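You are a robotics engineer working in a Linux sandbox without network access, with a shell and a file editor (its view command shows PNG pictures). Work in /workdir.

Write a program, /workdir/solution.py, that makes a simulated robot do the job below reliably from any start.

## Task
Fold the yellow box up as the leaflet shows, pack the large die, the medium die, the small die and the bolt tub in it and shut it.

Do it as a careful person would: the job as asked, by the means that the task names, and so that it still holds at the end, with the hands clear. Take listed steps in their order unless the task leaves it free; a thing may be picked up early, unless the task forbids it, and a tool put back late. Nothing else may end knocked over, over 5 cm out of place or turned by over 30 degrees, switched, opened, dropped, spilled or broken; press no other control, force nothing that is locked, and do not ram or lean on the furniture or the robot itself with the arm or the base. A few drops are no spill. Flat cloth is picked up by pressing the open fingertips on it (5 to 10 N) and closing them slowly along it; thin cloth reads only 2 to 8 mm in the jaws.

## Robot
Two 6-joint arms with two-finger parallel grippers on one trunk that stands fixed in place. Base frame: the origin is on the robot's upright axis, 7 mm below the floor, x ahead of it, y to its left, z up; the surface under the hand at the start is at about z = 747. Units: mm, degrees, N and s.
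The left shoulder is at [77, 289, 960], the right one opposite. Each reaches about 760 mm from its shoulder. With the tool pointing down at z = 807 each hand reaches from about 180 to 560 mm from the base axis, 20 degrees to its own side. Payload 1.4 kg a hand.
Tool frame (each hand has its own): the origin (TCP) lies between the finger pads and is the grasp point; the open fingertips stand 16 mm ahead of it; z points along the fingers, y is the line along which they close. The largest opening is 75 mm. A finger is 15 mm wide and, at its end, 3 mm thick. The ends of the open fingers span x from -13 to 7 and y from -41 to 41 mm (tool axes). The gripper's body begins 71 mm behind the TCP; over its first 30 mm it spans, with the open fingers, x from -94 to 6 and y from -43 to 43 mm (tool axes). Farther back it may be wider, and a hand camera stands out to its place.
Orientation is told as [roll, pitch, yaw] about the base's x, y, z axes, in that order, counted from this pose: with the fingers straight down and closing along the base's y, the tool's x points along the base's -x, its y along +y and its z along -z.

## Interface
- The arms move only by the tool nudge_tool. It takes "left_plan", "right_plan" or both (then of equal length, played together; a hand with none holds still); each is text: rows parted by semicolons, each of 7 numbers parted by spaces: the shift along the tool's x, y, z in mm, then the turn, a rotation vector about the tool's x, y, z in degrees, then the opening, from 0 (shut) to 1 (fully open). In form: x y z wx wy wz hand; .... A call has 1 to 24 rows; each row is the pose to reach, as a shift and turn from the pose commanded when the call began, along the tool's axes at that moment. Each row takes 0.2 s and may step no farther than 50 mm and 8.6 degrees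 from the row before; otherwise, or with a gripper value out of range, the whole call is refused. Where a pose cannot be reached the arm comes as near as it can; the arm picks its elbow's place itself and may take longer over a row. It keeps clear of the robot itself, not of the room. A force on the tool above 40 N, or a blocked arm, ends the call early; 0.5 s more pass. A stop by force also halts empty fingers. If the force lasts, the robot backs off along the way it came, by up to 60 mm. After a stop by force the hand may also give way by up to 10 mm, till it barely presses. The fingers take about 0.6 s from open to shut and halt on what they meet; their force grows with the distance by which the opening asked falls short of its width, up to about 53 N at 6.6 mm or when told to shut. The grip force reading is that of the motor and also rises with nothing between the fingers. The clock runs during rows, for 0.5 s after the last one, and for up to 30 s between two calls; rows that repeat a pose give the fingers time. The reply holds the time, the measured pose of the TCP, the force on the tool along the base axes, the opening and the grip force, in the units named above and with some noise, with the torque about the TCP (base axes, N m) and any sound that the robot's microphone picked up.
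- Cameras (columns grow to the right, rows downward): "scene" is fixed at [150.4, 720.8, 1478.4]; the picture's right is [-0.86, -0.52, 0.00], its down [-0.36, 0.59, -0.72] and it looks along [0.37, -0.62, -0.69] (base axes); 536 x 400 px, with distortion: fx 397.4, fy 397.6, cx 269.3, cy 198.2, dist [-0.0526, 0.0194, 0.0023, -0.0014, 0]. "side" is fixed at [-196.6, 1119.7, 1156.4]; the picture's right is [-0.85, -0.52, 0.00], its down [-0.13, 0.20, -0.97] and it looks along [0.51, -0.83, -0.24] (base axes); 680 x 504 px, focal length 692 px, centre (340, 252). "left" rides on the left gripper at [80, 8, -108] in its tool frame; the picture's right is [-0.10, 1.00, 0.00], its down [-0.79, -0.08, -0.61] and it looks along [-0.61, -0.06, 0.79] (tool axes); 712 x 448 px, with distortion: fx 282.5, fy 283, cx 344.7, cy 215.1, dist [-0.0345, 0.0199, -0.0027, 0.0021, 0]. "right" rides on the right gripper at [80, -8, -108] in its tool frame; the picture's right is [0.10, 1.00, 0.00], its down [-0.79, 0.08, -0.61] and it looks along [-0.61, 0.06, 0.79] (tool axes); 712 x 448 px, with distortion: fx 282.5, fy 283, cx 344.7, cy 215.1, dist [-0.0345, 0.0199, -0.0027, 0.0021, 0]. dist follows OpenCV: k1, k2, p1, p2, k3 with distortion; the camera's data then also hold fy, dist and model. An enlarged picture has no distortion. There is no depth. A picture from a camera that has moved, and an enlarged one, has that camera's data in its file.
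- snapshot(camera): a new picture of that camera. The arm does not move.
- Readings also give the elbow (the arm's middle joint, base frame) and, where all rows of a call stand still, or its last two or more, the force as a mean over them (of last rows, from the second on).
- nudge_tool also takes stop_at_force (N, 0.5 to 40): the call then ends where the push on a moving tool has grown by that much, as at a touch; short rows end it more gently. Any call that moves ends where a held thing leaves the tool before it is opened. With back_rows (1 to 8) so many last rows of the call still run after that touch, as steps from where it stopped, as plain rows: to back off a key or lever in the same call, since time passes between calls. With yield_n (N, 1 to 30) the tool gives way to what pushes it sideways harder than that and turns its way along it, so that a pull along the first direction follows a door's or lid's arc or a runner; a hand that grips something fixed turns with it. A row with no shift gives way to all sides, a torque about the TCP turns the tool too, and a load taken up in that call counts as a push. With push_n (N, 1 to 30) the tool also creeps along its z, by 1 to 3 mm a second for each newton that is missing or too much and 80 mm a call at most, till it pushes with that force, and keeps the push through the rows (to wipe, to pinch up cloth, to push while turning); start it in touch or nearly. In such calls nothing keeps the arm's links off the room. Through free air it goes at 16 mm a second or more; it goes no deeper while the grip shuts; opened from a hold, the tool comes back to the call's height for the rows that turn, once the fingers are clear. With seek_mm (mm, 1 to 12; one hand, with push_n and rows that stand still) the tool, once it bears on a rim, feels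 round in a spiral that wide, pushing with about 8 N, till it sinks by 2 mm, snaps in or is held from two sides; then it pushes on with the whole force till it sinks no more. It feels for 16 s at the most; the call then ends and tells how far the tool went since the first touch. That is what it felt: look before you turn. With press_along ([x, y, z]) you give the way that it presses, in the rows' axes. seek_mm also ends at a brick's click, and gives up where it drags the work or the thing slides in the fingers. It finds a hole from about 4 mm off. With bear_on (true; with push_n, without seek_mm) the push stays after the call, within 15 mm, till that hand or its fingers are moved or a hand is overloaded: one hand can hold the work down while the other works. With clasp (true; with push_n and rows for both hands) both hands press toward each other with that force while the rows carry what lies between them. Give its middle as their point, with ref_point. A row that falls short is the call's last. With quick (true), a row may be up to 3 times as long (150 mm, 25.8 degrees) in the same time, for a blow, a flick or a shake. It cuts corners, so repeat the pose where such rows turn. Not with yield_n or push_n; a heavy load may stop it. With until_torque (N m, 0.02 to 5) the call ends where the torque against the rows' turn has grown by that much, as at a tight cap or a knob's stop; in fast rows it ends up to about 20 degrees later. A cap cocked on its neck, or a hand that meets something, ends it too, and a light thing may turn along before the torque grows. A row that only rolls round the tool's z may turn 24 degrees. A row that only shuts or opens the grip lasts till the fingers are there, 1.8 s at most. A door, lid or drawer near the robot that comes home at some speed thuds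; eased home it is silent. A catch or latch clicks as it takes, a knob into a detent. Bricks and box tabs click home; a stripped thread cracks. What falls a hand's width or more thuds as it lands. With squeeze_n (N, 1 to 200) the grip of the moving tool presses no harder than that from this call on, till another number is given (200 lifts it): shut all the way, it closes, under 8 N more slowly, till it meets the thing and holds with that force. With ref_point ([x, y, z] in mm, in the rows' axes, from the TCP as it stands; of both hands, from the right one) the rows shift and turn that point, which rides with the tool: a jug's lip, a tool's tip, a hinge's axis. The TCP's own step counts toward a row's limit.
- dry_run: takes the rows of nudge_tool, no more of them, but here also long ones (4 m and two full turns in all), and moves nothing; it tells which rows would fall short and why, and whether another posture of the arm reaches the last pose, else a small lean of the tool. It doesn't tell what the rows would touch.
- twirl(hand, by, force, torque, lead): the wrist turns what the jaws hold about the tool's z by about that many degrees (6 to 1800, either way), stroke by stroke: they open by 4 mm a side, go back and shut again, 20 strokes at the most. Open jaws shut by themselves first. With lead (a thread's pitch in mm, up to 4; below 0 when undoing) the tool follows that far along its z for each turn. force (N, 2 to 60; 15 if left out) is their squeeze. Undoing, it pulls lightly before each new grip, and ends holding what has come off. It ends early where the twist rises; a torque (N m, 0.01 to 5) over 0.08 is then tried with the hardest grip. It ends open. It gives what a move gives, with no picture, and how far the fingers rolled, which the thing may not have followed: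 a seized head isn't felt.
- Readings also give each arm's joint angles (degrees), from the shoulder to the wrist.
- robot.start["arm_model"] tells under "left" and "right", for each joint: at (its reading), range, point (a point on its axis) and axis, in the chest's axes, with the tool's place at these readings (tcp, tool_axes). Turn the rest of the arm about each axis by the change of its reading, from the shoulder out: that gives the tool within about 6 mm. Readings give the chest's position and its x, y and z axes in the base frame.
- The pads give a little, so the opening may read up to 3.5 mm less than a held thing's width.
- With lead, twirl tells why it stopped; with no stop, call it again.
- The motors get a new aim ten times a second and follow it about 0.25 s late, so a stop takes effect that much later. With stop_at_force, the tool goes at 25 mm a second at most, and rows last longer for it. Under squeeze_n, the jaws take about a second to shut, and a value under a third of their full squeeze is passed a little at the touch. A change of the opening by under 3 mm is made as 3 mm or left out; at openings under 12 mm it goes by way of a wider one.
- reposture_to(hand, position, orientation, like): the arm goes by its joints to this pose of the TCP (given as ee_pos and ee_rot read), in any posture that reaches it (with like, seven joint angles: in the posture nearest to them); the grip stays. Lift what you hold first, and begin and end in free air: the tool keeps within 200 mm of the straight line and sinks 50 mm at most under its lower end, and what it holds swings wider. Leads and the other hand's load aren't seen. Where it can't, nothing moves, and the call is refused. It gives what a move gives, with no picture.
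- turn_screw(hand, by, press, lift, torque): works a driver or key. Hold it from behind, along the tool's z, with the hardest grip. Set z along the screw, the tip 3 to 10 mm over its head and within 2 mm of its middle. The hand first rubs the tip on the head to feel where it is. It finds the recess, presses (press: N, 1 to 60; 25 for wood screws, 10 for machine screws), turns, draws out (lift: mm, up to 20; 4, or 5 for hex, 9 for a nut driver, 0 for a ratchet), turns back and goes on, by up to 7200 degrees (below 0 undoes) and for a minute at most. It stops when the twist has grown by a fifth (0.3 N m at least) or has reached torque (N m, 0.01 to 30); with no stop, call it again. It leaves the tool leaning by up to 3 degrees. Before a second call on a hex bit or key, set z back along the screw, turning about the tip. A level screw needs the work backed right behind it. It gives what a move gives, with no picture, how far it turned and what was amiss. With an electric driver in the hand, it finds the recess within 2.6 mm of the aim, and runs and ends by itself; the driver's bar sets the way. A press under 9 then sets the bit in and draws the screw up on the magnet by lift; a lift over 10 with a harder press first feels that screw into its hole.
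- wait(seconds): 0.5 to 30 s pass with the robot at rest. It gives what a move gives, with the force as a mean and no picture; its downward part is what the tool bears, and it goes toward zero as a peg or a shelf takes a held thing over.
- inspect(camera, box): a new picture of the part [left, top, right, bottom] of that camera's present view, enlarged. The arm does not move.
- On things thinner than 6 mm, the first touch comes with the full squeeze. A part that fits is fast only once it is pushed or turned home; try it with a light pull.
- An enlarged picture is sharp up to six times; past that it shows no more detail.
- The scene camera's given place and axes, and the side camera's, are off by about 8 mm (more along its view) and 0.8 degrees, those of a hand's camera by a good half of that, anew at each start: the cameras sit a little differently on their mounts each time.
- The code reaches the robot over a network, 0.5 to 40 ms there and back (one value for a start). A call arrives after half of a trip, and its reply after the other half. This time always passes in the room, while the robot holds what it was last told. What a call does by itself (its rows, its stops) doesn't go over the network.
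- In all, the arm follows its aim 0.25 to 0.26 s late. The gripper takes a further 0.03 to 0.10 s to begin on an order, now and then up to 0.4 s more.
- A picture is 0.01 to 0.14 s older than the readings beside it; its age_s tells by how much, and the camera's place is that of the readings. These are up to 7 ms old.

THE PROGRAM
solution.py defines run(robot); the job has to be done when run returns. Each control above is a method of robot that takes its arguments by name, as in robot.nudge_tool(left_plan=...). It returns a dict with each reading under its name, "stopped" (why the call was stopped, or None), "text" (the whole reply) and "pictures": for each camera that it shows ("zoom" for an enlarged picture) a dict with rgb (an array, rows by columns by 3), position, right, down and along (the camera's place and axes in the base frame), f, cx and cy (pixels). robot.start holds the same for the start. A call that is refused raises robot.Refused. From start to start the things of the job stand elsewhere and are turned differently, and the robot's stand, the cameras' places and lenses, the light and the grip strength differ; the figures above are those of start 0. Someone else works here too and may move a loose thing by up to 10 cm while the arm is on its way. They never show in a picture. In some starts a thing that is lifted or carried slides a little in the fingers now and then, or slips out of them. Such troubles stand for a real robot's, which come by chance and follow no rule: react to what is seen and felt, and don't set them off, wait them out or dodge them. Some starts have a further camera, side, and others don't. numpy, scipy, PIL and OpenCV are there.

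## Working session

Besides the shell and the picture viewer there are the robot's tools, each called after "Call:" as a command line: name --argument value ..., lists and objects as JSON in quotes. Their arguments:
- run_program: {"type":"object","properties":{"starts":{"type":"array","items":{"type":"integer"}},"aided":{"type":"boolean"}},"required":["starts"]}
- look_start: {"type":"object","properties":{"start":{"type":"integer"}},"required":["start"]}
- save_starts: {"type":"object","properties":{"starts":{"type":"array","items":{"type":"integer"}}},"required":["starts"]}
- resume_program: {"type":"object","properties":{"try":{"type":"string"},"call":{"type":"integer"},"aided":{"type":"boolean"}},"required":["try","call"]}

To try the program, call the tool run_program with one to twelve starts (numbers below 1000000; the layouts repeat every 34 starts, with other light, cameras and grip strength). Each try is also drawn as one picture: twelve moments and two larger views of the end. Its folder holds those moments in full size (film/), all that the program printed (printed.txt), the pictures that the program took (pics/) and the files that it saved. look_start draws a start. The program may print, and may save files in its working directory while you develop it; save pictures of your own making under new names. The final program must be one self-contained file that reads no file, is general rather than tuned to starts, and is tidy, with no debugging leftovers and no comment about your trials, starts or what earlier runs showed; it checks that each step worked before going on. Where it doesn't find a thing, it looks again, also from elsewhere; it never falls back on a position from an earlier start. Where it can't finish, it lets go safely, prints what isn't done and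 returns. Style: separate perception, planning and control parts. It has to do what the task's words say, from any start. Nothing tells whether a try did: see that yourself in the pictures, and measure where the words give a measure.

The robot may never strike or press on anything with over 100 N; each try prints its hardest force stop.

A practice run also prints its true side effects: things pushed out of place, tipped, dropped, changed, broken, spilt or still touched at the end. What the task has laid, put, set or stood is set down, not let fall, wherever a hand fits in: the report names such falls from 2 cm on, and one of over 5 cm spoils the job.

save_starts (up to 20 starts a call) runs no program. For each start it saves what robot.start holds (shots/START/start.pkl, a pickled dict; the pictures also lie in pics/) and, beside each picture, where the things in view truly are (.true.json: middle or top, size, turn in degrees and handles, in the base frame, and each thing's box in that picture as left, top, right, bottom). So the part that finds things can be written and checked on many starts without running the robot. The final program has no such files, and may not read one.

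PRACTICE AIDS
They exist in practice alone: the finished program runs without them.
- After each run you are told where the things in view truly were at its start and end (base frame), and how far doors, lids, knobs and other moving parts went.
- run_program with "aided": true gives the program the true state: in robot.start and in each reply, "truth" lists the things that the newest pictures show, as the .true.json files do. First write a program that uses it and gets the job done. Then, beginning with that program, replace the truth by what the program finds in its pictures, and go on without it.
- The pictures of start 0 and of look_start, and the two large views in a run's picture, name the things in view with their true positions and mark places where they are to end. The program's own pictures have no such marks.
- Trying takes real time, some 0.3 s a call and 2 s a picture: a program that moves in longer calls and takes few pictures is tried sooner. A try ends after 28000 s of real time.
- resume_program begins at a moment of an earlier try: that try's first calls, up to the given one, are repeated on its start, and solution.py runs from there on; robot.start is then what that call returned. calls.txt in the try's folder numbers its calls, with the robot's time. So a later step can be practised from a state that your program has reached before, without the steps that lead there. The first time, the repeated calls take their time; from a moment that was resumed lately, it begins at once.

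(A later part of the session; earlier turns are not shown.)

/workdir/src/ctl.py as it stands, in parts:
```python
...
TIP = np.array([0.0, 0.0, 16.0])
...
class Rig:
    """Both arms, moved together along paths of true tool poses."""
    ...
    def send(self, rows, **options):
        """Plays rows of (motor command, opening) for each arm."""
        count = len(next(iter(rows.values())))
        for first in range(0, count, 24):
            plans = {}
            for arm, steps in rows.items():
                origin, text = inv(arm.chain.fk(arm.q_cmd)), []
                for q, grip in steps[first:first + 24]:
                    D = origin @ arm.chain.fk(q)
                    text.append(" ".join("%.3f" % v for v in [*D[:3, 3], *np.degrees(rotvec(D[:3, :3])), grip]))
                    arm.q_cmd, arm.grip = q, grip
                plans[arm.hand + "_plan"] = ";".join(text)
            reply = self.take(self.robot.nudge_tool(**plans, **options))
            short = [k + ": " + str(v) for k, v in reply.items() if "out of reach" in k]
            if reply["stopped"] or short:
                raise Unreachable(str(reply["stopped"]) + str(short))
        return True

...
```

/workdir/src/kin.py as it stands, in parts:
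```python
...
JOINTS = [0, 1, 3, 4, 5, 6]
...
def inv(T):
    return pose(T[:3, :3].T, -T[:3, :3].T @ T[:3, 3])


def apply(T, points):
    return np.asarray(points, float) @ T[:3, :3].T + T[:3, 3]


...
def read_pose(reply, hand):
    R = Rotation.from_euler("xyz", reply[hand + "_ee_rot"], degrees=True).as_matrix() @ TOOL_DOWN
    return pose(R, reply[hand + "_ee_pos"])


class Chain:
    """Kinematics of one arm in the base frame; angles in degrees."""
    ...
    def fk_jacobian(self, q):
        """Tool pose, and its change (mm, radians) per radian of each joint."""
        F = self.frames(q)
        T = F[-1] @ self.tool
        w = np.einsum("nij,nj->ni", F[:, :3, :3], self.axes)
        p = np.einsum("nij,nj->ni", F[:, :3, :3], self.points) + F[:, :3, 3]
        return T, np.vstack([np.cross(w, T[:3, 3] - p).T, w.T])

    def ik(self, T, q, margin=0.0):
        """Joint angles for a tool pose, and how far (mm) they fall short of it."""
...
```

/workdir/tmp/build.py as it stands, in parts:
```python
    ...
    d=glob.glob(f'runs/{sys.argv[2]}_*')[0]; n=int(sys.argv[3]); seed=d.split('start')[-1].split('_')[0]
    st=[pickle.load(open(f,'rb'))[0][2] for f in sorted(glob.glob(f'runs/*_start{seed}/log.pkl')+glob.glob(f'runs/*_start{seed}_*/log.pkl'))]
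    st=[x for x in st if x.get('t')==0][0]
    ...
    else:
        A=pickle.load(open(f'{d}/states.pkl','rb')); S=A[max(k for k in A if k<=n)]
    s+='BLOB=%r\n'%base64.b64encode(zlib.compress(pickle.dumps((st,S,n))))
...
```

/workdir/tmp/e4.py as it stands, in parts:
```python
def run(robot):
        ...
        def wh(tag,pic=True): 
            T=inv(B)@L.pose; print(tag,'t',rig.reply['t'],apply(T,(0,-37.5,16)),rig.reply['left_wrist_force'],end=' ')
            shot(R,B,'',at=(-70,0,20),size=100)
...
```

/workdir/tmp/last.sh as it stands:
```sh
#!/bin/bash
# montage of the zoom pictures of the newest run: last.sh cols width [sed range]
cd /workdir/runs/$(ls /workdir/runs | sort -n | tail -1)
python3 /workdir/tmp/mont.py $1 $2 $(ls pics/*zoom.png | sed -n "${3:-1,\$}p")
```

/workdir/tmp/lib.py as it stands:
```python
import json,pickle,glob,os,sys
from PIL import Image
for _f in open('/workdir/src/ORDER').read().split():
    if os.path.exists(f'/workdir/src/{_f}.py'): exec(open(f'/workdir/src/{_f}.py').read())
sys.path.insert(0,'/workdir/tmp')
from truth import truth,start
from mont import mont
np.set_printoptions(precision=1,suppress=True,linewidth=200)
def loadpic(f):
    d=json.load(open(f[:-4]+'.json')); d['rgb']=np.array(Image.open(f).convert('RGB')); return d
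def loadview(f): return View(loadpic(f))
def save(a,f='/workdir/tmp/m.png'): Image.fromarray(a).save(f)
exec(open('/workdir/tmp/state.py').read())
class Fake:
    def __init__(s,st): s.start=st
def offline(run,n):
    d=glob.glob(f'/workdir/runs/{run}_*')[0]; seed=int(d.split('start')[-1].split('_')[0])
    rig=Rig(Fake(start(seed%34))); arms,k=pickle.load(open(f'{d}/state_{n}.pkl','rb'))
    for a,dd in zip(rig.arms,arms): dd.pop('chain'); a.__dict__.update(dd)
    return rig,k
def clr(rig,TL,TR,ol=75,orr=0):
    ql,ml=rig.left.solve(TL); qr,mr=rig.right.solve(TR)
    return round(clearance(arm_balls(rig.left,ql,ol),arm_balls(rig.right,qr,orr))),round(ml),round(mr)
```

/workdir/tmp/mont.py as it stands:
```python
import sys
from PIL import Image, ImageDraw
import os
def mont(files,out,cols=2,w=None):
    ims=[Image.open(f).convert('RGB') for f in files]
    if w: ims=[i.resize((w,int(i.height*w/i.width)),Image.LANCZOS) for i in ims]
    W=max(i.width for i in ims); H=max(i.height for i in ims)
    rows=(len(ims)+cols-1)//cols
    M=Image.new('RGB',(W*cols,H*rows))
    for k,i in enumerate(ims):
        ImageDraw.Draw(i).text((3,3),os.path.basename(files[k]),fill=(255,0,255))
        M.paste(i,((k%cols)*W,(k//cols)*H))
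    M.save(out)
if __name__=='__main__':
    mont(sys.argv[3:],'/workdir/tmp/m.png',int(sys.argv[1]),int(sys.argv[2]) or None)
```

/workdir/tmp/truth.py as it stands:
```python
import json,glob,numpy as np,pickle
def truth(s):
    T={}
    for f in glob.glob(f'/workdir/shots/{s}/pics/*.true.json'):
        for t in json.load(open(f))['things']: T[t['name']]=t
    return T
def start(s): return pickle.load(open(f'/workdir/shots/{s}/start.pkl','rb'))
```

```bash
cd /workdir/tmp; cat > logv.py <<'E'
from lib import *
run=sys.argv[1]; d=glob.glob(f'/workdir/runs/{run}_*')[0]
S=pickle.load(open(d+'/states.pkl','rb')); log=[l for l in pickle.load(open(d+'/log.pkl','rb')) if l[0] not in('note','start')]
seed=int(d.split('start')[-1].split('_')[0]); rig=Rig(Fake(start(seed%34)))
n0=min(S)-1-[l[0] for l in log].index('nudge_tool')
lo,hi=(int(sys.argv[2]),int(sys.argv[3])) if len(sys.argv)>3 else (0,9999)
for n in sorted(S):
    if not lo<=n<=hi: continue
    arms,k=S[n]; B=k['B']; r=log[n-n0-1][2]; s='%d'%n
    for a,dd in zip(rig.arms,arms):
        dd=dict(dd); dd.pop('chain'); a.__dict__.update(dd)
        p=apply(inv(B)@a.pose,TIP)
        s+=' | %s %s dev %s F %s op %.0f'%(a.hand[0],p,p-apply(inv(B)@a.aim,TIP),B[:3,:3].T@np.array(r[a.hand+'_wrist_force']),a.opening)
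    print(s)
E
python3 logv.py 029 100 122; ./last.sh 2 600 1,4
```

```text
104 | l [-112.1   40.5   12.6] dev [-1.2  2.5 -2.4] F [ 3.4 -2.7 -2.1] op 75 | r [ 18.9 -49.7   6.4] dev [-6.1  0.3 -8.6] F [ 7.9  2.1 -4. ] op 0
105 | l [-112.    40.4   12.6] dev [-1.1  2.5 -2.4] F [ 3.4 -2.9 -2. ] op 75 | r [ 24.6 -43.6   1.5] dev [-0.4  6.4 29.5] F [-8.7 -7.  10.1] op 0
106 | l [-115.1   32.2   44.8] dev [-2.2  2.2 -3.6] F [ 1.9 -3.6 -2. ] op 75 | r [ 24.8 -43.1   1.4] dev [-0.2  6.9 29.4] F [-7.7 -5.5  9.4] op 0
107 | l [-107.    34.3   25.8] dev [-2.2  4.3 -2.9] F [-2.   0.7  2.7] op 75 | r [ 24.9 -43.1   1.4] dev [-0.1  6.9 29.4] F [-8.9 -5.5  8.6] op 0
109 | l [-92.6  29.8  25.1] dev [-1.8 -0.2 -1.7] F [-3.2  2.8  3. ] op 75 | r [ 25.1 -42.9   1.3] dev [ 0.1  7.1 29.3] F [-8.3 -5.6 10.1] op 0
111 | l [-82.3  40.8  41.3] dev [-11.6  10.8 -10.1] F [-2.   1.  -5.5] op 75 | r [ 27.6 -39.7   2.1] dev [ 2.6 10.3 30.1] F [-8.1 -3.9  7.4] op 0
113 | l [-74.2  47.1  42. ] dev [-16.9  17.1 -13. ] F [-5.6  4.3  0.1] op 75 | r [ 30.6 -38.    2. ] dev [ 5.6 12.  30. ] F [-7.4 -4.   7.4] op 0
117 | l [-89.   37.8  37.5] dev [-3.9  7.8 -4.1] F [0.1 0.4 2.4] op 75 | r [ 31.9 -38.    1.5] dev [ 6.9 12.  29.5] F [-6.8 -3.4  8.2] op 0
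119 | l [-81.8  37.9  44.1] dev [-10.3   7.9  -9.1] F [-2.9  0.9 -4.6] op 75 | r [ 32.  -37.8   1.6] dev [ 7.  12.2 29.6] F [-8.3 -2.8  7.3] op 0
120 | l [-65.5  44.2  40.7] dev [-19.3  14.2 -12.9] F [-6.   5.   1.5] op 75 | r [ 36.9 -37.1   1.7] dev [11.9 12.9 29.7] F [-6.2 -2.8  6.3] op 0
```

View /workdir/tmp/m.png

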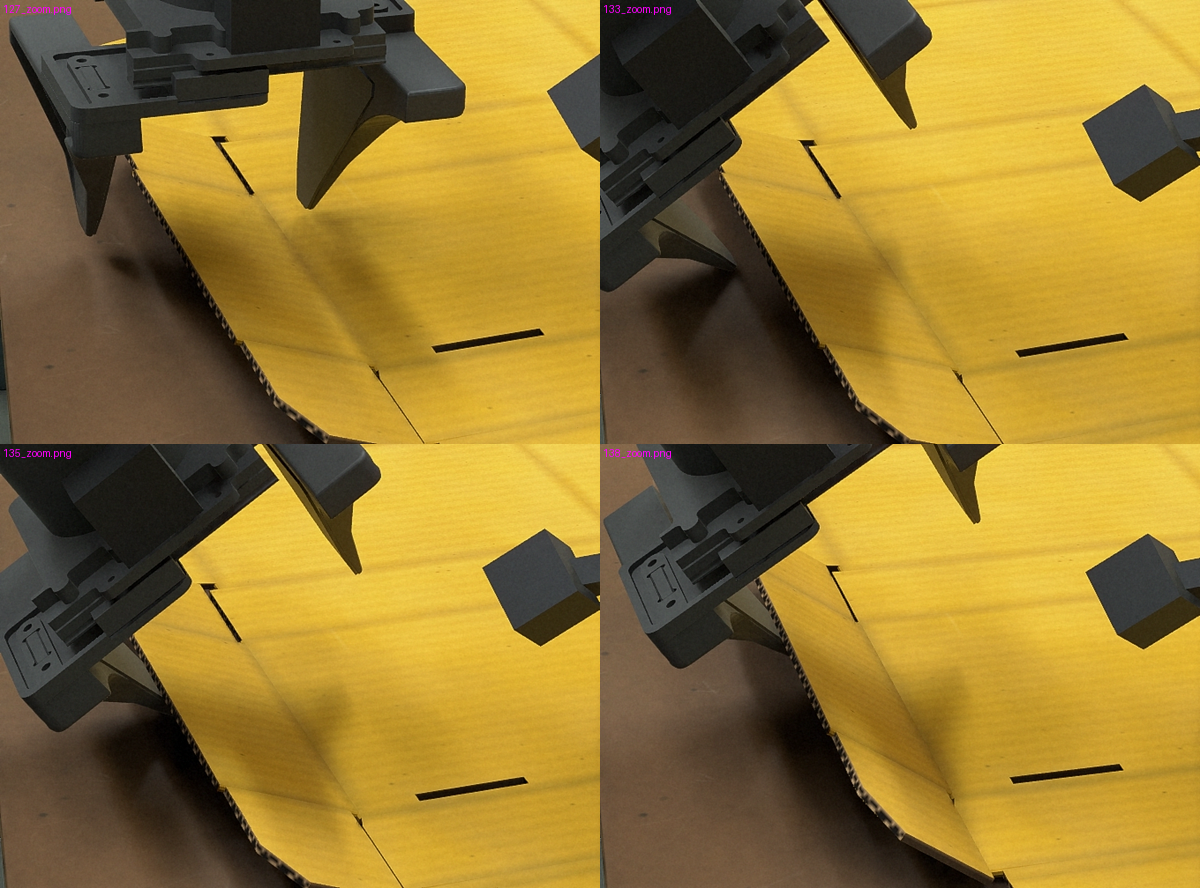

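```bash
cd /workdir/tmp; cat > a13.py <<'E'
from lib import *
np.set_printoptions(precision=2)
X={0:[],1:[]}
for run in('027','028','029'):
    d=glob.glob(f'/workdir/runs/{run}_*')[0]
    S=pickle.load(open(d+'/states.pkl','rb')); log=[l for l in pickle.load(open(d+'/log.pkl','rb')) if l[0] not in('note','start')]
    rig=Rig(Fake(start(10))); n0=min(S)-1-[l[0] for l in log].index('nudge_tool')
    for n in sorted(S):
        r=log[n-n0-1][2]
        for i,(a,dd) in enumerate(zip(rig.arms,S[n][0])):
            T,J=a.chain.fk_jacobian(dd['q'])
            tau=J[:3].T@np.array(r[a.hand+'_wrist_force'])/1000+J[3:].T@np.array(r[a.hand+'_torque'])
            X[i].append(np.r_[np.radians(dd['q']-dd['q_cmd']),tau])
A=np.array(X[0]+X[1])
for j in range(6):
    p=np.polyfit(A[:,j],A[:,6+j],1); print(j,'kp %.1f off %.2f res %.3f'%(p[0],p[1],np.std(np.polyval(p,A[:,j])-A[:,6+j])),np.degrees([A[:,j].min(),A[:,j].max()]),A[:,6+j].min().round(2),A[:,6+j].max().round(2))
for i in(0,1):
  A=np.array(X[i]); W=np.linalg.lstsq(np.c_[A[:,:6],np.ones(len(A))],A[:,6:],rcond=None)[0]; print(W.T, np.std(np.c_[A[:,:6],np.ones(len(A))]@W-A[:,6:],0)) if i==0 else 0
E
python3 a13.py
```

```text
0 kp 3.8 off 0.31 res 0.448 [-0.69  1.13] -1.28 1.3
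1 kp 37.8 off 0.11 res 1.053 [-5.36  2.26] -6.36 1.91
2 kp 71.3 off -0.04 res 0.468 [-1.31  2.36] -2.26 2.87
3 kp 7.6 off 0.67 res 0.882 [-1.6   8.49] -1.44 2.2
4 kp 16.5 off -0.16 res 0.389 [-3.49  2.39] -1.25 0.89
5 kp 6.8 off 0.05 res 0.108 [-1.3  2.2] -0.25 0.45
[[ 27.41   1.28  -9.25   1.36   1.29  -0.32   0.06]
 [ 58.08  16.28  43.54 -19.67 -44.55  -7.58  -0.07]
 [ 37.42 -13.9   69.24 -11.68 -15.78  -9.38  -0.08]
 [ -2.89 -18.01  29.74  -0.12   7.87   1.21  -0.04]
 [-12.    -5.61   3.64  -0.17   4.34  -7.01   0.03]
 [  0.43  -0.31   2.25  -0.02   2.36   5.8   -0.02]] [0.25 0.76 0.37 0.33 0.15 0.09]
```

```bash
cd /workdir/tmp; python3 -c "
from lib import *
log=pickle.load(open('../runs/017_start10/log.pkl','rb'))
st=start(10)
rs=[l[2] for l in log if l[0]=='nudge_tool' and l[2]][-45:]
seq=np.array(list(np.linspace(-2.2,2.2,23))+list(np.linspace(2.0,-2.2,22)))
h='left';ch=Chain(st,h)
for s,r in list(zip(seq,rs))[::2]:
    q=ch.ik(read_pose(r,h),np.array(r[h+'_joint angles'])[JOINTS],-5)[0]
    T,J=ch.fk_jacobian(q)
    print('%4.1f'%s,' '.join('%5.2f'%v for v in J[:3].T@np.array(r[h+'_wrist_force'])/1000+J[3:].T@np.array(r[h+'_torque'])),r[h+'_wrist_force'],r[h+'_torque'],np.array(r[h+'_joint angles'])[JOINTS]-q)
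"
```

```text
-2.2  0.05  0.92  0.68  0.10  0.02  0.03 [-0.4, -0.1, -2.4] [0.07, 0.04, 0.03] [ 0.1  0.1 -0.1  0.1  0.   0. ]
-1.8  0.44  0.82  1.19  0.59 -0.21  0.05 [-2.7, -0.3, -1.4] [-0.01, 0.02, -0.01] [ 0.  -0.   0.1 -0.1  0.   0.1]
-1.4 -0.04  0.50  0.88  0.48  0.05 -0.00 [-1.9, 0.8, -0.7] [0.02, -0.02, 0.0] [ 0.   0.  -0.   0.  -0.1 -0. ]
-1.0 -0.14 -0.02  0.43  0.34  0.05 -0.08 [-1.4, 1.1, 0.5] [-0.06, -0.06, -0.06] [ 0.   0.  -0.1  0.1  0.   0.1]
-0.6  0.17  0.18  0.91  0.65 -0.07 -0.04 [-2.9, 0.7, 0.4] [-0.04, -0.07, -0.06] [ 0.   0.  -0.1  0.   0.  -0. ]
-0.2 -0.31 -0.85 -0.64 -0.11  0.10 -0.08 [0.7, 0.8, 2.2] [-0.08, -0.04, -0.04] [ 0. -0. -0. -0.  0. -0.]
 0.2  0.05 -0.43 -0.02  0.17 -0.03 -0.08 [-0.9, 0.4, 1.4] [-0.07, -0.09, -0.08] [-0.   0.   0.  -0.1 -0.  -0. ]
 0.6  0.04 -0.15  0.30  0.34 -0.06 -0.05 [-1.3, 0.5, 1.0] [-0.07, -0.01, -0.05] [ 0.   0.1 -0.1  0.1  0.  -0.1]
 1.0 -0.12 -0.42 -0.17  0.08  0.03 -0.08 [-0.1, 0.6, 1.3] [-0.07, -0.03, -0.06] [-0.   0.  -0.1  0.1  0.  -0.1]
 1.4 -0.33 -0.53 -0.11  0.18  0.20 -0.12 [-0.3, 1.4, 1.8] [-0.04, -0.08, -0.07] [-0.  -0.   0.  -0.  -0.   0.1]
 1.8 -0.21 -0.63 -0.22  0.19  0.07 -0.13 [-0.1, 1.0, 2.2] [-0.1, 0.0, -0.08] [ 0.1 -0.   0.1 -0.1  0.   0.1]
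 2.2  0.06 -0.22  0.17  0.26 -0.04 -0.05 [-1.0, 0.3, 1.1] [-0.06, -0.04, -0.05] [ 0.   0.  -0.   0.   0.1  0. ]
 1.8 -0.22 -0.01  0.11  0.10  0.08 -0.08 [-0.1, 0.9, 0.2] [-0.06, 0.01, -0.04] [-0.   0.  -0.  -0.  -0.  -0.1]
 1.4 -0.45 -0.11 -0.21 -0.12  0.19  0.00 [0.9, 1.0, 0.1] [-0.01, 0.0, 0.06] [ 0.  -0.  -0.1  0.1 -0.   0. ]
 1.0  0.21 -0.08  0.24  0.28 -0.05  0.06 [-1.1, -0.4, 0.8] [0.08, -0.01, 0.02] [ 0.   0.  -0.   0.1 -0.   0. ]
 0.6 -0.07  0.63  0.64  0.21  0.02  0.04 [-0.9, 0.4, -1.4] [0.04, 0.05, 0.04] [ 0.1 -0.1 -0.  -0.1 -0.   0. ]
 0.2 -0.06  0.76  0.50 -0.00  0.06  0.07 [-0.3, 0.1, -2.2] [0.09, 0.02, 0.06] [-0.   0.  -0.  -0.  -0.1 -0.1]
-0.2  0.06  0.61 -0.00 -0.35  0.04  0.07 [1.0, -0.7, -2.4] [0.11, 0.01, 0.05] [-0.  -0.1  0.  -0.1 -0.   0. ]
-0.6  0.17  0.71  0.27 -0.16 -0.09  0.12 [0.2, -0.9, -2.3] [0.06, 0.04, 0.09] [ 0.1 -0.  -0.1 -0.  -0.  -0. ]
-1.0  0.13  0.82  0.71  0.17  0.00  0.06 [-0.9, -0.2, -2.0] [0.1, 0.03, 0.04] [-0.  -0.   0.1 -0.1 -0.1 -0. ]
-1.4  0.07  0.96  0.65  0.05 -0.05  0.13 [-0.4, -0.4, -2.6] [0.05, 0.06, 0.11] [ 0.  -0.  -0.1 -0.   0.  -0. ]
-1.8  0.23  0.63  0.28 -0.09 -0.08  0.09 [0.1, -0.9, -1.9] [0.06, 0.03, 0.06] [-0.   0.1 -0.1  0.  -0.  -0. ]
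-2.2  0.22  0.80  0.56  0.10 -0.08  0.10 [-0.4, -0.7, -2.0] [0.07, 0.08, 0.07] [ 0.  -0.  -0.  -0.1  0.  -0. ]
```

```bash
cd /workdir; ls; ls src tmp | head -80; wc -l src/*.py
```

```text
pics
runs
shots
solution.py
src
start0
tmp
src:
ORDER
blank.py
calib.py
cam.py
ctl.py
kin.py
percept.py
shape.py

tmp:
a1.py
a10.py
a11.py
a12.py
a13.py
a2.py
a3.py
a4.py
a5.py
a6.py
a7.py
a8.py
a9.py
all.png
ba.pkl
build.py
dev.py
e1.py
e2.py
e3.py
e4.py
e5.py
e6.py
e7.py
g0.png
g1.png
g10.png
g2.png
g3.png
g4.png
g5.png
g6.png
g7.png
g8.png
g9.png
last.sh
leaf.png
left.png
lib.py
logv.py
m.png
m0.png
mont.py
right.png
scene.png
side.png
state.py
truth.py
   66 src/blank.py
   44 src/calib.py
   53 src/cam.py
  153 src/ctl.py
  101 src/kin.py
  111 src/percept.py
   25 src/shape.py
  553 total
```

```bash
cd /workdir; cat src/kin.py src/cam.py src/blank.py
```

```text
import numpy as np
from scipy.spatial.transform import Rotation

TOOL_DOWN = np.diag([-1.0, 1.0, -1.0])
JOINTS = [0, 1, 3, 4, 5, 6]


def rot(axis, degrees):
    """Rotation matrix about an axis ('x', 'y', 'z' or a vector)."""
    a = np.eye(3)["xyz".index(axis)] if isinstance(axis, str) else np.asarray(axis, float) / np.linalg.norm(axis)
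    k = np.array([[0, -a[2], a[1]], [a[2], 0, -a[0]], [-a[1], a[0], 0]])
    t = np.radians(degrees)
    return np.eye(3) + np.sin(t) * k + (1 - np.cos(t)) * k @ k


def rotvec(R):
    return Rotation.from_matrix(R).as_rotvec()


def from_rotvec(v):
    return Rotation.from_rotvec(v).as_matrix()


def pose(R=np.eye(3), p=(0, 0, 0)):
    T = np.eye(4)
    T[:3, :3], T[:3, 3] = R, p
    return T


def inv(T):
    return pose(T[:3, :3].T, -T[:3, :3].T @ T[:3, 3])


def apply(T, points):
    return np.asarray(points, float) @ T[:3, :3].T + T[:3, 3]


def blend(A, B, s):
    R = A[:3, :3] @ from_rotvec(s * rotvec(A[:3, :3].T @ B[:3, :3]))
    return pose(R, (1 - s) * A[:3, 3] + s * B[:3, 3])


def gap(A, B):
    """Distance (mm) and angle (degrees) between two poses."""
    return np.linalg.norm(A[:3, 3] - B[:3, 3]), np.degrees(np.linalg.norm(rotvec(A[:3, :3].T @ B[:3, :3])))


def read_pose(reply, hand):
    R = Rotation.from_euler("xyz", reply[hand + "_ee_rot"], degrees=True).as_matrix() @ TOOL_DOWN
    return pose(R, reply[hand + "_ee_pos"])


class Chain:
    """Kinematics of one arm in the base frame; angles in degrees."""

    def __init__(self, start, hand):
        m = start["arm_model"][hand]
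        chest = pose(np.array(start["chest axes"], float).T, start["chest position"])
        self.home = np.array(m["at"], float)[JOINTS]
        self.low, self.high = np.array(m["range"], float)[JOINTS].T
        self.points = apply(chest, np.array(m["point"])[JOINTS])
        axes = np.array(m["axis"], float)[JOINTS] @ chest[:3, :3].T
        self.axes = axes / np.linalg.norm(axes, axis=1)[:, None]
        self.tool = chest @ pose(Rotation.from_matrix(np.array(m["tool_axes"]).T).as_matrix(), m["tcp"])
        self.cross = np.array([[[0, -a[2], a[1]], [a[2], 0, -a[0]], [-a[1], a[0], 0]] for a in self.axes])
        self.cross2 = self.cross @ self.cross

    def frames(self, q):
        t = np.radians(np.asarray(q) - self.home)[:, None, None]
        R = np.eye(3) + np.sin(t) * self.cross + (1 - np.cos(t)) * self.cross2
        steps = np.tile(np.eye(4), (6, 1, 1))
        steps[:, :3, :3] = R
        steps[:, :3, 3] = self.points - np.einsum("nij,nj->ni", R, self.points)
        for i in range(1, 6):
            steps[i] = steps[i - 1] @ steps[i]
        return steps

    def fk(self, q):
        return self.frames(q)[-1] @ self.tool

    def fk_jacobian(self, q):
        """Tool pose, and its change (mm, radians) per radian of each joint."""
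        F = self.frames(q)
        T = F[-1] @ self.tool
        w = np.einsum("nij,nj->ni", F[:, :3, :3], self.axes)
        p = np.einsum("nij,nj->ni", F[:, :3, :3], self.points) + F[:, :3, 3]
        return T, np.vstack([np.cross(w, T[:3, 3] - p).T, w.T])

    def ik(self, T, q, margin=0.0):
        """Joint angles for a tool pose, and how far (mm) they fall short of it."""
        q = np.array(q, float)
        weight = np.array([1, 1, 1, 200, 200, 200.0])
        for _ in range(25):
            A, J = self.fk_jacobian(q)
            e = np.r_[T[:3, 3] - A[:3, 3], rotvec(T[:3, :3] @ A[:3, :3].T)] * weight
            if np.linalg.norm(e) < 0.02:
                break
            J = J * weight[:, None]
            step = np.degrees(np.linalg.solve(J.T @ J + 30 * np.eye(6), J.T @ e))
            q = np.clip(q + step * min(1, 25 / np.abs(step).max()), self.low + margin, self.high - margin)
        return q, np.linalg.norm(e)
import cv2


class View:
    """One picture with its lens and the camera's pose (x right, y down, z along)."""

    def __init__(self, picture):
        self.rgb = np.ascontiguousarray(picture["rgb"])
        self.height, self.width = self.rgb.shape[:2]
        self.f = np.array([picture["f"], picture.get("fy", picture["f"])], float)
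        self.centre = np.array([picture["cx"], picture["cy"]], float) - 0.5
        self.dist = np.array(picture.get("dist", np.zeros(5)), float)
        axes = np.array([picture["right"], picture["down"], picture["along"]], float).T
        self.pose = pose(Rotation.from_matrix(axes).as_matrix(), picture["position"])

    def distort(self, xy):
        k1, k2, p1, p2, k3 = self.dist
        x, y = xy[..., 0], xy[..., 1]
        r2 = np.minimum(x * x + y * y, 4.0)
        k = 1 + r2 * (k1 + r2 * (k2 + r2 * k3))
        return np.stack([x * k + 2 * p1 * x * y + p2 * (r2 + 2 * x * x),
                         y * k + p1 * (r2 + 2 * y * y) + 2 * p2 * x * y], -1)

    def project(self, points, at=None):
        """Pixels of base-frame points; far outside the picture for those behind the camera."""
        p = apply(inv(self.pose if at is None else at), points)
        z = p[..., 2:]
        return np.where(z > 5, self.distort(p[..., :2] / np.maximum(z, 5)) * self.f + self.centre, -1e4)

    def rays(self, pixels):
        seen = (np.asarray(pixels, float) - self.centre) / self.f
        xy = seen.copy()
        for _ in range(12):
            xy += seen - self.distort(xy)
        d = np.concatenate([xy, np.ones_like(xy[..., :1])], -1) @ self.pose[:3, :3].T
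        return d / np.linalg.norm(d, axis=-1, keepdims=True)

    def on_level(self, pixels, z):
        d = self.rays(pixels)
        return self.pose[:3, 3] + d * ((z - self.pose[2, 3]) / np.minimum(d[..., 2:], -1e-3))

    def inside(self, pixels, margin=0):
        return ((pixels >= margin) & (pixels <= np.array([self.width, self.height]) - 1 - margin)).all(-1)


def sample(image, pixels):
    """Bilinear values of an image at an array of pixels."""
    p = np.asarray(pixels, np.float32).reshape(-1, 2)
    pad = -len(p) % 1000
    p = np.concatenate([p, np.zeros((pad, 2), np.float32)]).reshape(-1, 1000, 2)
    out = cv2.remap(image, p, None, cv2.INTER_LINEAR, borderMode=cv2.BORDER_REPLICATE)
    out = out.reshape((-1,) + image.shape[2:])
    return out[:len(out) - pad].reshape(np.shape(pixels)[:-1] + image.shape[2:])
CARD = 3.0


def mirrored(half):
    return half + [(-x, y) for x, y in reversed(half)]


def blank_panels():
    """name -> (parent, point on the crease, axis that folds it up, outline), all in the flat blank."""
    panels = {
        "floor": (None, (0, 0), (1, 0), mirrored([(86.5, -71.5), (86.5, 71.5)])),
        "front": ("floor", (0, -71.5), (-1, 0), mirrored([(88, -119.6), (88, -71.5)])),
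        "top": ("front", (0, -119.6), (-1, 0), mirrored([(84, -126.4), (84, -119.6)])),
        "inner": ("top", (0, -126.4), (-1, 0), mirrored([(29.5, -172.7), (32, -175.6), (62.5, -175.6), (65, -172.7),
                                                          (81.1, -172.7), (84, -126.4)])),
        "back": ("floor", (0, 71.5), (1, 0), mirrored([(86.5, 71.5), (86.5, 119.6)])),
        "lid": ("back", (0, 119.6), (1, 0), mirrored([(82.8, 119.6), (82.8, 252.7)])),
        "flap": ("lid", (0, 252.7), (1, 0), mirrored([(77.7, 252.7), (65.6, 292.7)])),
    }
    one_side = {
        "side": ("floor", (86.5, 0), (0, -1), [(86.5, -68.1), (134.7, -68.1), (134.7, 68.1), (86.5, 68.1)]),
        "front_ear": ("side", (0, -68.1), (-1, 0), [(89.5, -128.3), (122.8, -128.3), (132.8, -108.2), (132.8, -68.1),
                                                    (89.5, -68.1)]),
        "back_ear": ("side", (0, 68.1), (1, 0), [(89.5, 68.1), (132.8, 68.1), (132.8, 103.9), (122.7, 123.9),
                                                 (89.5, 123.9)]),
        "wing": ("lid", (82, 0), (0, -1), [(82, 125.5), (90.1, 127.7), (99.2, 133.8), (110.2, 147.3), (122.1, 169.7),
                                           (122.1, 230.8), (82, 246.4)]),
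    }
    for label, s in (("near_", -1), ("far_", 1)):
        for name, (parent, (x, y), (ax, ay), outline) in one_side.items():
            panels[label + name] = (label + parent if parent == "side" else parent, (s * x, y), (ax, s * ay),
                                    [(s * a, b) for a, b in outline][::s])
    return panels


PANELS = blank_panels()
SLOTS = [[(a, -67.3), (a, -62.8), (b, -62.8), (b, -67.3)] for a, b in ((29, 66), (-66, -29))]


def panel_poses(folds):
    """For each panel, what carries its points from the flat blank to where they are at these fold angles."""
    poses = {}
    for name, (parent, point, axis, _) in PANELS.items():
        R, p = rot([*axis, 0], folds.get(name, 0.0)), np.array([*point, CARD / 2])
        poses[name] = (poses[parent] if parent else np.eye(4)) @ pose(R, p - R @ p)
    return poses


def cut_edges(step=3.0):
    """Points along the cut edges of the flat blank: their panel, place and outward normal."""
    outlines = {name: np.array(panel[3], np.float32) for name, panel in PANELS.items()}
    names, points, normals = [], [], []
    for name, outline in list(outlines.items()) + [("floor", np.array(s, np.float32)) for s in SLOTS]:
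        for a, b in zip(outline, np.roll(outline, -1, 0)):
            length = np.linalg.norm(b - a)
            d = (b - a) / length
            n = np.array([d[1], -d[0]])
            for t in np.arange(2, length - 1.9, step) if length > 7 else []:
                p = a + d * t
                beyond = tuple(float(v) for v in p + 0.7 * n)
                if all(cv2.pointPolygonTest(o, beyond, False) < 0 for o in outlines.values()):
                    names.append(name), points.append([*p, CARD]), normals.append([*n, 0])
    return np.array(names), np.array(points), np.array(normals)


EDGE_PANEL, EDGE_POINT, EDGE_NORMAL = cut_edges()
```

```bash
cd /workdir; cat src/ctl.py src/calib.py src/shape.py
```

```text
FRICTION_LAG = np.array([0.4, 1.4, 1.0, 1.6, 1.2, 1.3])
TIP = np.array([0.0, 0.0, 16.0])


class Unreachable(Exception):
    pass


class Arm:
    """One arm: its calibration, where it is, and where it has been told to be."""

    def __init__(self, start, hand):
        self.hand = hand
        self.chain = Chain(start, hand)
        self.chain.low[2] = 21.0
        self.offset = np.zeros(6)
        self.base, self.flange = np.eye(4), np.eye(4)
        self.mount = self.stated_mount = inv(read_pose(start, hand)) @ View(start["pictures"][hand]).pose
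        self.lag, self.bias, self.lead = FRICTION_LAG.copy(), np.zeros(6), np.zeros(6)
        self.grip = 1.0
        self.read(start)
        self.q_aim, self.q_cmd = self.q.copy(), None

    def read(self, reply):
        self.q, _ = self.chain.ik(read_pose(reply, self.hand), np.array(reply[self.hand + "_joint angles"])[JOINTS], -5)
        self.opening = reply[self.hand + "_opening"]

    def pose_at(self, q):
        return self.base @ self.chain.fk(q + self.offset) @ self.flange

    @property
    def pose(self):
        return self.pose_at(self.q)

    @property
    def aim(self):
        return self.pose_at(self.q_aim)

    def solve(self, T, q=None, margin=2.5):
        """Motor angles for a true tool pose, and by how much they miss it."""
        q = self.q_aim if q is None else q
        low, high = self.chain.low + margin, self.chain.high - margin
        angles, _ = self.chain.ik(inv(self.base) @ T @ inv(self.flange), q + self.offset, -5)
        angles = np.clip(angles - self.offset, low, high)
        distance, angle = gap(self.pose_at(angles), T)
        return angles, distance + 3 * angle

    def command(self, q):
        """The motor command that, friction allowed for, takes the arm on to q."""
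        self.lead = np.clip(self.lead + (q - self.q_aim) / 0.15, -1, 1)
        self.q_aim = q
        return np.clip(q + self.bias + self.lag * self.lead, self.chain.low + 0.3, self.chain.high - 0.3)


class Rig:
    """Both arms, moved together along paths of true tool poses."""

    def __init__(self, robot):
        self.robot = robot
        self.left, self.right = self.arms = Arm(robot.start, "left"), Arm(robot.start, "right")
        self.sounds = []

    def take(self, reply):
        for arm in self.arms:
            arm.read(reply)
        self.reply = reply
        return reply

    def anchor(self, arm, q=None):
        """Commands an absolute pose, so that the command is known exactly."""
        q = arm.q if q is None else q
        T = arm.chain.fk(q)
        angles = Rotation.from_matrix(T[:3, :3] @ TOOL_DOWN).as_euler("xyz", degrees=True)
        self.take(self.robot.reposture_to(hand=arm.hand, position=[float(v) for v in T[:3, 3]],
                                          orientation=[float(v) for v in angles]))
        arm.q_cmd, arm.q_aim, arm.lead = q.copy(), arm.q.copy(), np.zeros(6)

    def send(self, rows, **options):
        """Plays rows of (motor command, opening) for each arm."""
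        count = len(next(iter(rows.values())))
        for first in range(0, count, 24):
            plans = {}
            for arm, steps in rows.items():
                origin, text = inv(arm.chain.fk(arm.q_cmd)), []
                for q, grip in steps[first:first + 24]:
                    D = origin @ arm.chain.fk(q)
                    text.append(" ".join("%.3f" % v for v in [*D[:3, 3], *np.degrees(rotvec(D[:3, :3])), grip]))
                    arm.q_cmd, arm.grip = q, grip
                plans[arm.hand + "_plan"] = ";".join(text)
            reply = self.take(self.robot.nudge_tool(**plans, **options))
            short = [k + ": " + str(v) for k, v in reply.items() if "out of reach" in k]
            if reply["stopped"] or short:
                raise Unreachable(str(reply["stopped"]) + str(short))
        return True

    def go(self, paths, speed=100.0, grips=None, **options):
        """Moves each arm through its waypoints; the arms reach waypoints of the same number together."""
        paths = {arm: [path] if isinstance(path, np.ndarray) else list(path) for arm, path in paths.items()}
        grips = {arm: (grips or {}).get(arm, arm.grip) for arm in paths}
        targets = {arm: [] for arm in paths}
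        last = {arm: (arm.aim, arm.q_aim) for arm in paths}
        for k in range(max(map(len, paths.values()))):
            goals = {arm: path[min(k, len(path) - 1)] for arm, path in paths.items()}
            gaps = [gap(last[arm][0], goal) for arm, goal in goals.items()]
            count = int(np.ceil(max(max(d / min(0.2 * speed, 32), a / min(0.06 * speed, 4.5), 0.1) for d, a in gaps)))
            for arm, goal in goals.items():
                T, q = last[arm]
                for i in range(1, count + 1):
                    q, miss = arm.solve(blend(T, goal, i / count), q)
                    if miss > 6:
                        raise Unreachable(f"{arm.hand} hand misses {goal[:3, 3].round()} by {miss:.0f} at {q.round()}")
                    targets[arm].append(q)
                last[arm] = (goal, q)
        return self.play(targets, grips, **options)

    def play(self, targets, grips, **options):
        rows = {arm: [] for arm in targets}
        previous = {arm: arm.q_cmd for arm in targets}
        for k in range(len(next(iter(targets.values())))):
            commands = {arm: arm.command(targets[arm][k]) for arm in targets}
            gaps = [gap(arm.chain.fk(previous[arm]), arm.chain.fk(q)) for arm, q in commands.items()]
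            parts = int(max(max(d / 45, a / 8) for d, a in gaps)) + 1
            for arm, q in commands.items():
                rows[arm] += [(previous[arm] + (q - previous[arm]) * i / parts, grips[arm]) for i in range(1, parts + 1)]
            previous = commands
        return self.send(rows, **options)

    def settle(self, *arms, tolerance=0.7, rounds=4):
        """Corrects what friction has left between the arms' aims and their readings."""
        for _ in range(rounds):
            rows = {}
            for arm in arms:
                distance, angle = gap(arm.pose, arm.aim)
                if distance > tolerance or angle > 0.6 * tolerance:
                    error = arm.q_aim - arm.q
                    lead = np.where(np.abs(error) > 0.12, np.sign(error), arm.lead)
                    step = np.where(np.abs(error) > 0.06, 0.85 * error, 0) + 0.8 * arm.lag * (lead - arm.lead)
                    arm.lead = lead
                    step /= max(1, gap(arm.chain.fk(arm.q_cmd), arm.chain.fk(arm.q_cmd + step))[1] / 8)
                    rows[arm] = [(np.clip(arm.q_cmd + step, arm.chain.low + 0.3, arm.chain.high - 0.3), arm.grip)]
            if not rows:
                return
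            self.send(rows)

    def set_grip(self, grips, **options):
        self.send({arm: [(arm.q_cmd, grip)] for arm, grip in grips.items()}, **options)

    def look(self, arm):
        """The hand camera's view, with the camera where the calibration puts it."""
        view = View(self.robot.snapshot(camera=arm.hand)["pictures"][arm.hand])
        arm.q, _ = arm.chain.ik(view.pose @ inv(arm.stated_mount), arm.q, -5)
        view.pose = arm.pose @ arm.mount
        return view
FINGERTIP_MARKS = np.array([[5.3, -38.7, 15.5], [5.3, 38.7, 15.5]])


def calibrate_mount(rig, arm):
    """Finds where the hand camera sits, from where it sees the open fingertips."""
    view = View(rig.robot.inspect(camera=arm.hand, box=[230, 140, 460, 285])["pictures"]["zoom"])
    tips = find_fingertips(view)
    if tips is None:
        return False
    marks = FINGERTIP_MARKS + np.outer([-1, 1], [0, (arm.opening - 75) / 2, 0])

    def residual(x):
        return (view.project(marks, pose(p=x) @ arm.mount) - tips).ravel()
    shift, _ = solve_robust(residual, np.zeros(3), 50.0, np.full(3, 0.1))
    print(arm.hand, "mount", shift.round(1), residual(shift).round(1))
    if np.abs(residual(shift)).max() > 5 or np.linalg.norm(shift) > 14:
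        return False
    arm.mount = pose(p=shift) @ arm.mount
    return True


def calibrate_arms(sightings, box):
    """Fits the arms' joint offsets and the box's pose to sightings (arm, motor angles, camera in the box frame)."""
    arms = list(dict.fromkeys(s[0] for s in sightings))
    spread = np.r_[[50, 50, 50, 10], np.tile([0.8, 1, 1, 2.5, 2.5, 2.5, 3, 3, 3, 0.4, 0.4, 0.4, 1.5, 1.5, 1.5], len(arms))]

    def unpack(x):
        B = level_pose(*(box[:3, 3] + x[:3]), yaw_of(box) + x[3])
        return B, {arm: (v[:6], pose(p=v[6:9]), nudged(v[9:])) for arm, v in zip(arms, x[4:].reshape(len(arms), -1))}

    def residual(x):
        B, models = unpack(x)
        out = []
        for arm, q, camera in sightings:
            offset, base, flange = models[arm]
            D = inv(B @ camera @ inv(arm.mount)) @ base @ arm.chain.fk(q + offset) @ flange
            out.append(np.r_[D[:3, 3] / 1.5, np.degrees(rotvec(D[:3, :3])) / 0.35])
        return np.concatenate(out)
    x, _ = solve_robust(residual, np.zeros(len(spread)), 100.0, 1 / spread, 2)
    x, _ = solve_robust(residual, x, 2.0, 1 / spread, 3)
    B, models = unpack(x)
    for arm in arms:
        arm.offset, arm.base, arm.flange = models[arm]
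    return B, residual(x).reshape(-1, 6)
def hand_balls(opening, hand):
    """The gripper as balls (x, y, z, radius) in the tool frame."""
    w = opening / 2
    fingers = [(x, s * (w + t), z, 7) for s in (-1, 1) for x, t, z in
               ((0, 2, 10), (-2, 3, -5), (-14, 3, -5), (-2, 6, -25), (-35, 6, -25), (-2, 10, -45), (-40, 10, -45), (-80, 10, -50))]
    body = [(x, y, -72, 13) for x in (-83, -58, -32, -6) for y in (-28, 0, 28)]
    motor = [(-43, 0, z, 28) for z in (-100, -125, -150, -175)]
    camera = [(80, 8 if hand == "left" else -8, -120, 17)] + [(x, 0, -125, 8) for x in (0, 25, 50)]
    return np.array(fingers + body + motor + camera, float)


def arm_balls(arm, q, opening):
    """The gripper, wrist and forearm as balls in the base frame, by the motor angles."""
    chain = arm.chain
    F = chain.frames(q)
    elbow, wrist, swivel = (apply(F[i], chain.points[i]) for i in (2, 3, 4))
    hand = hand_balls(opening, arm.hand)
    hand[:, :3] = apply(F[-1] @ chain.tool, hand[:, :3])
    links = [[*swivel, 47], [*(swivel + wrist) / 2, 44], [*wrist, 55]]
    links += [[*(wrist + (elbow - wrist) * s), 45] for s in np.linspace(0.15, 1, 7)]
    return np.vstack([hand, links])


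def clearance(a, b):
    return (np.linalg.norm(a[:, None, :3] - b[None, :, :3], axis=2) - a[:, None, 3] - b[None, :, 3]).min()
```

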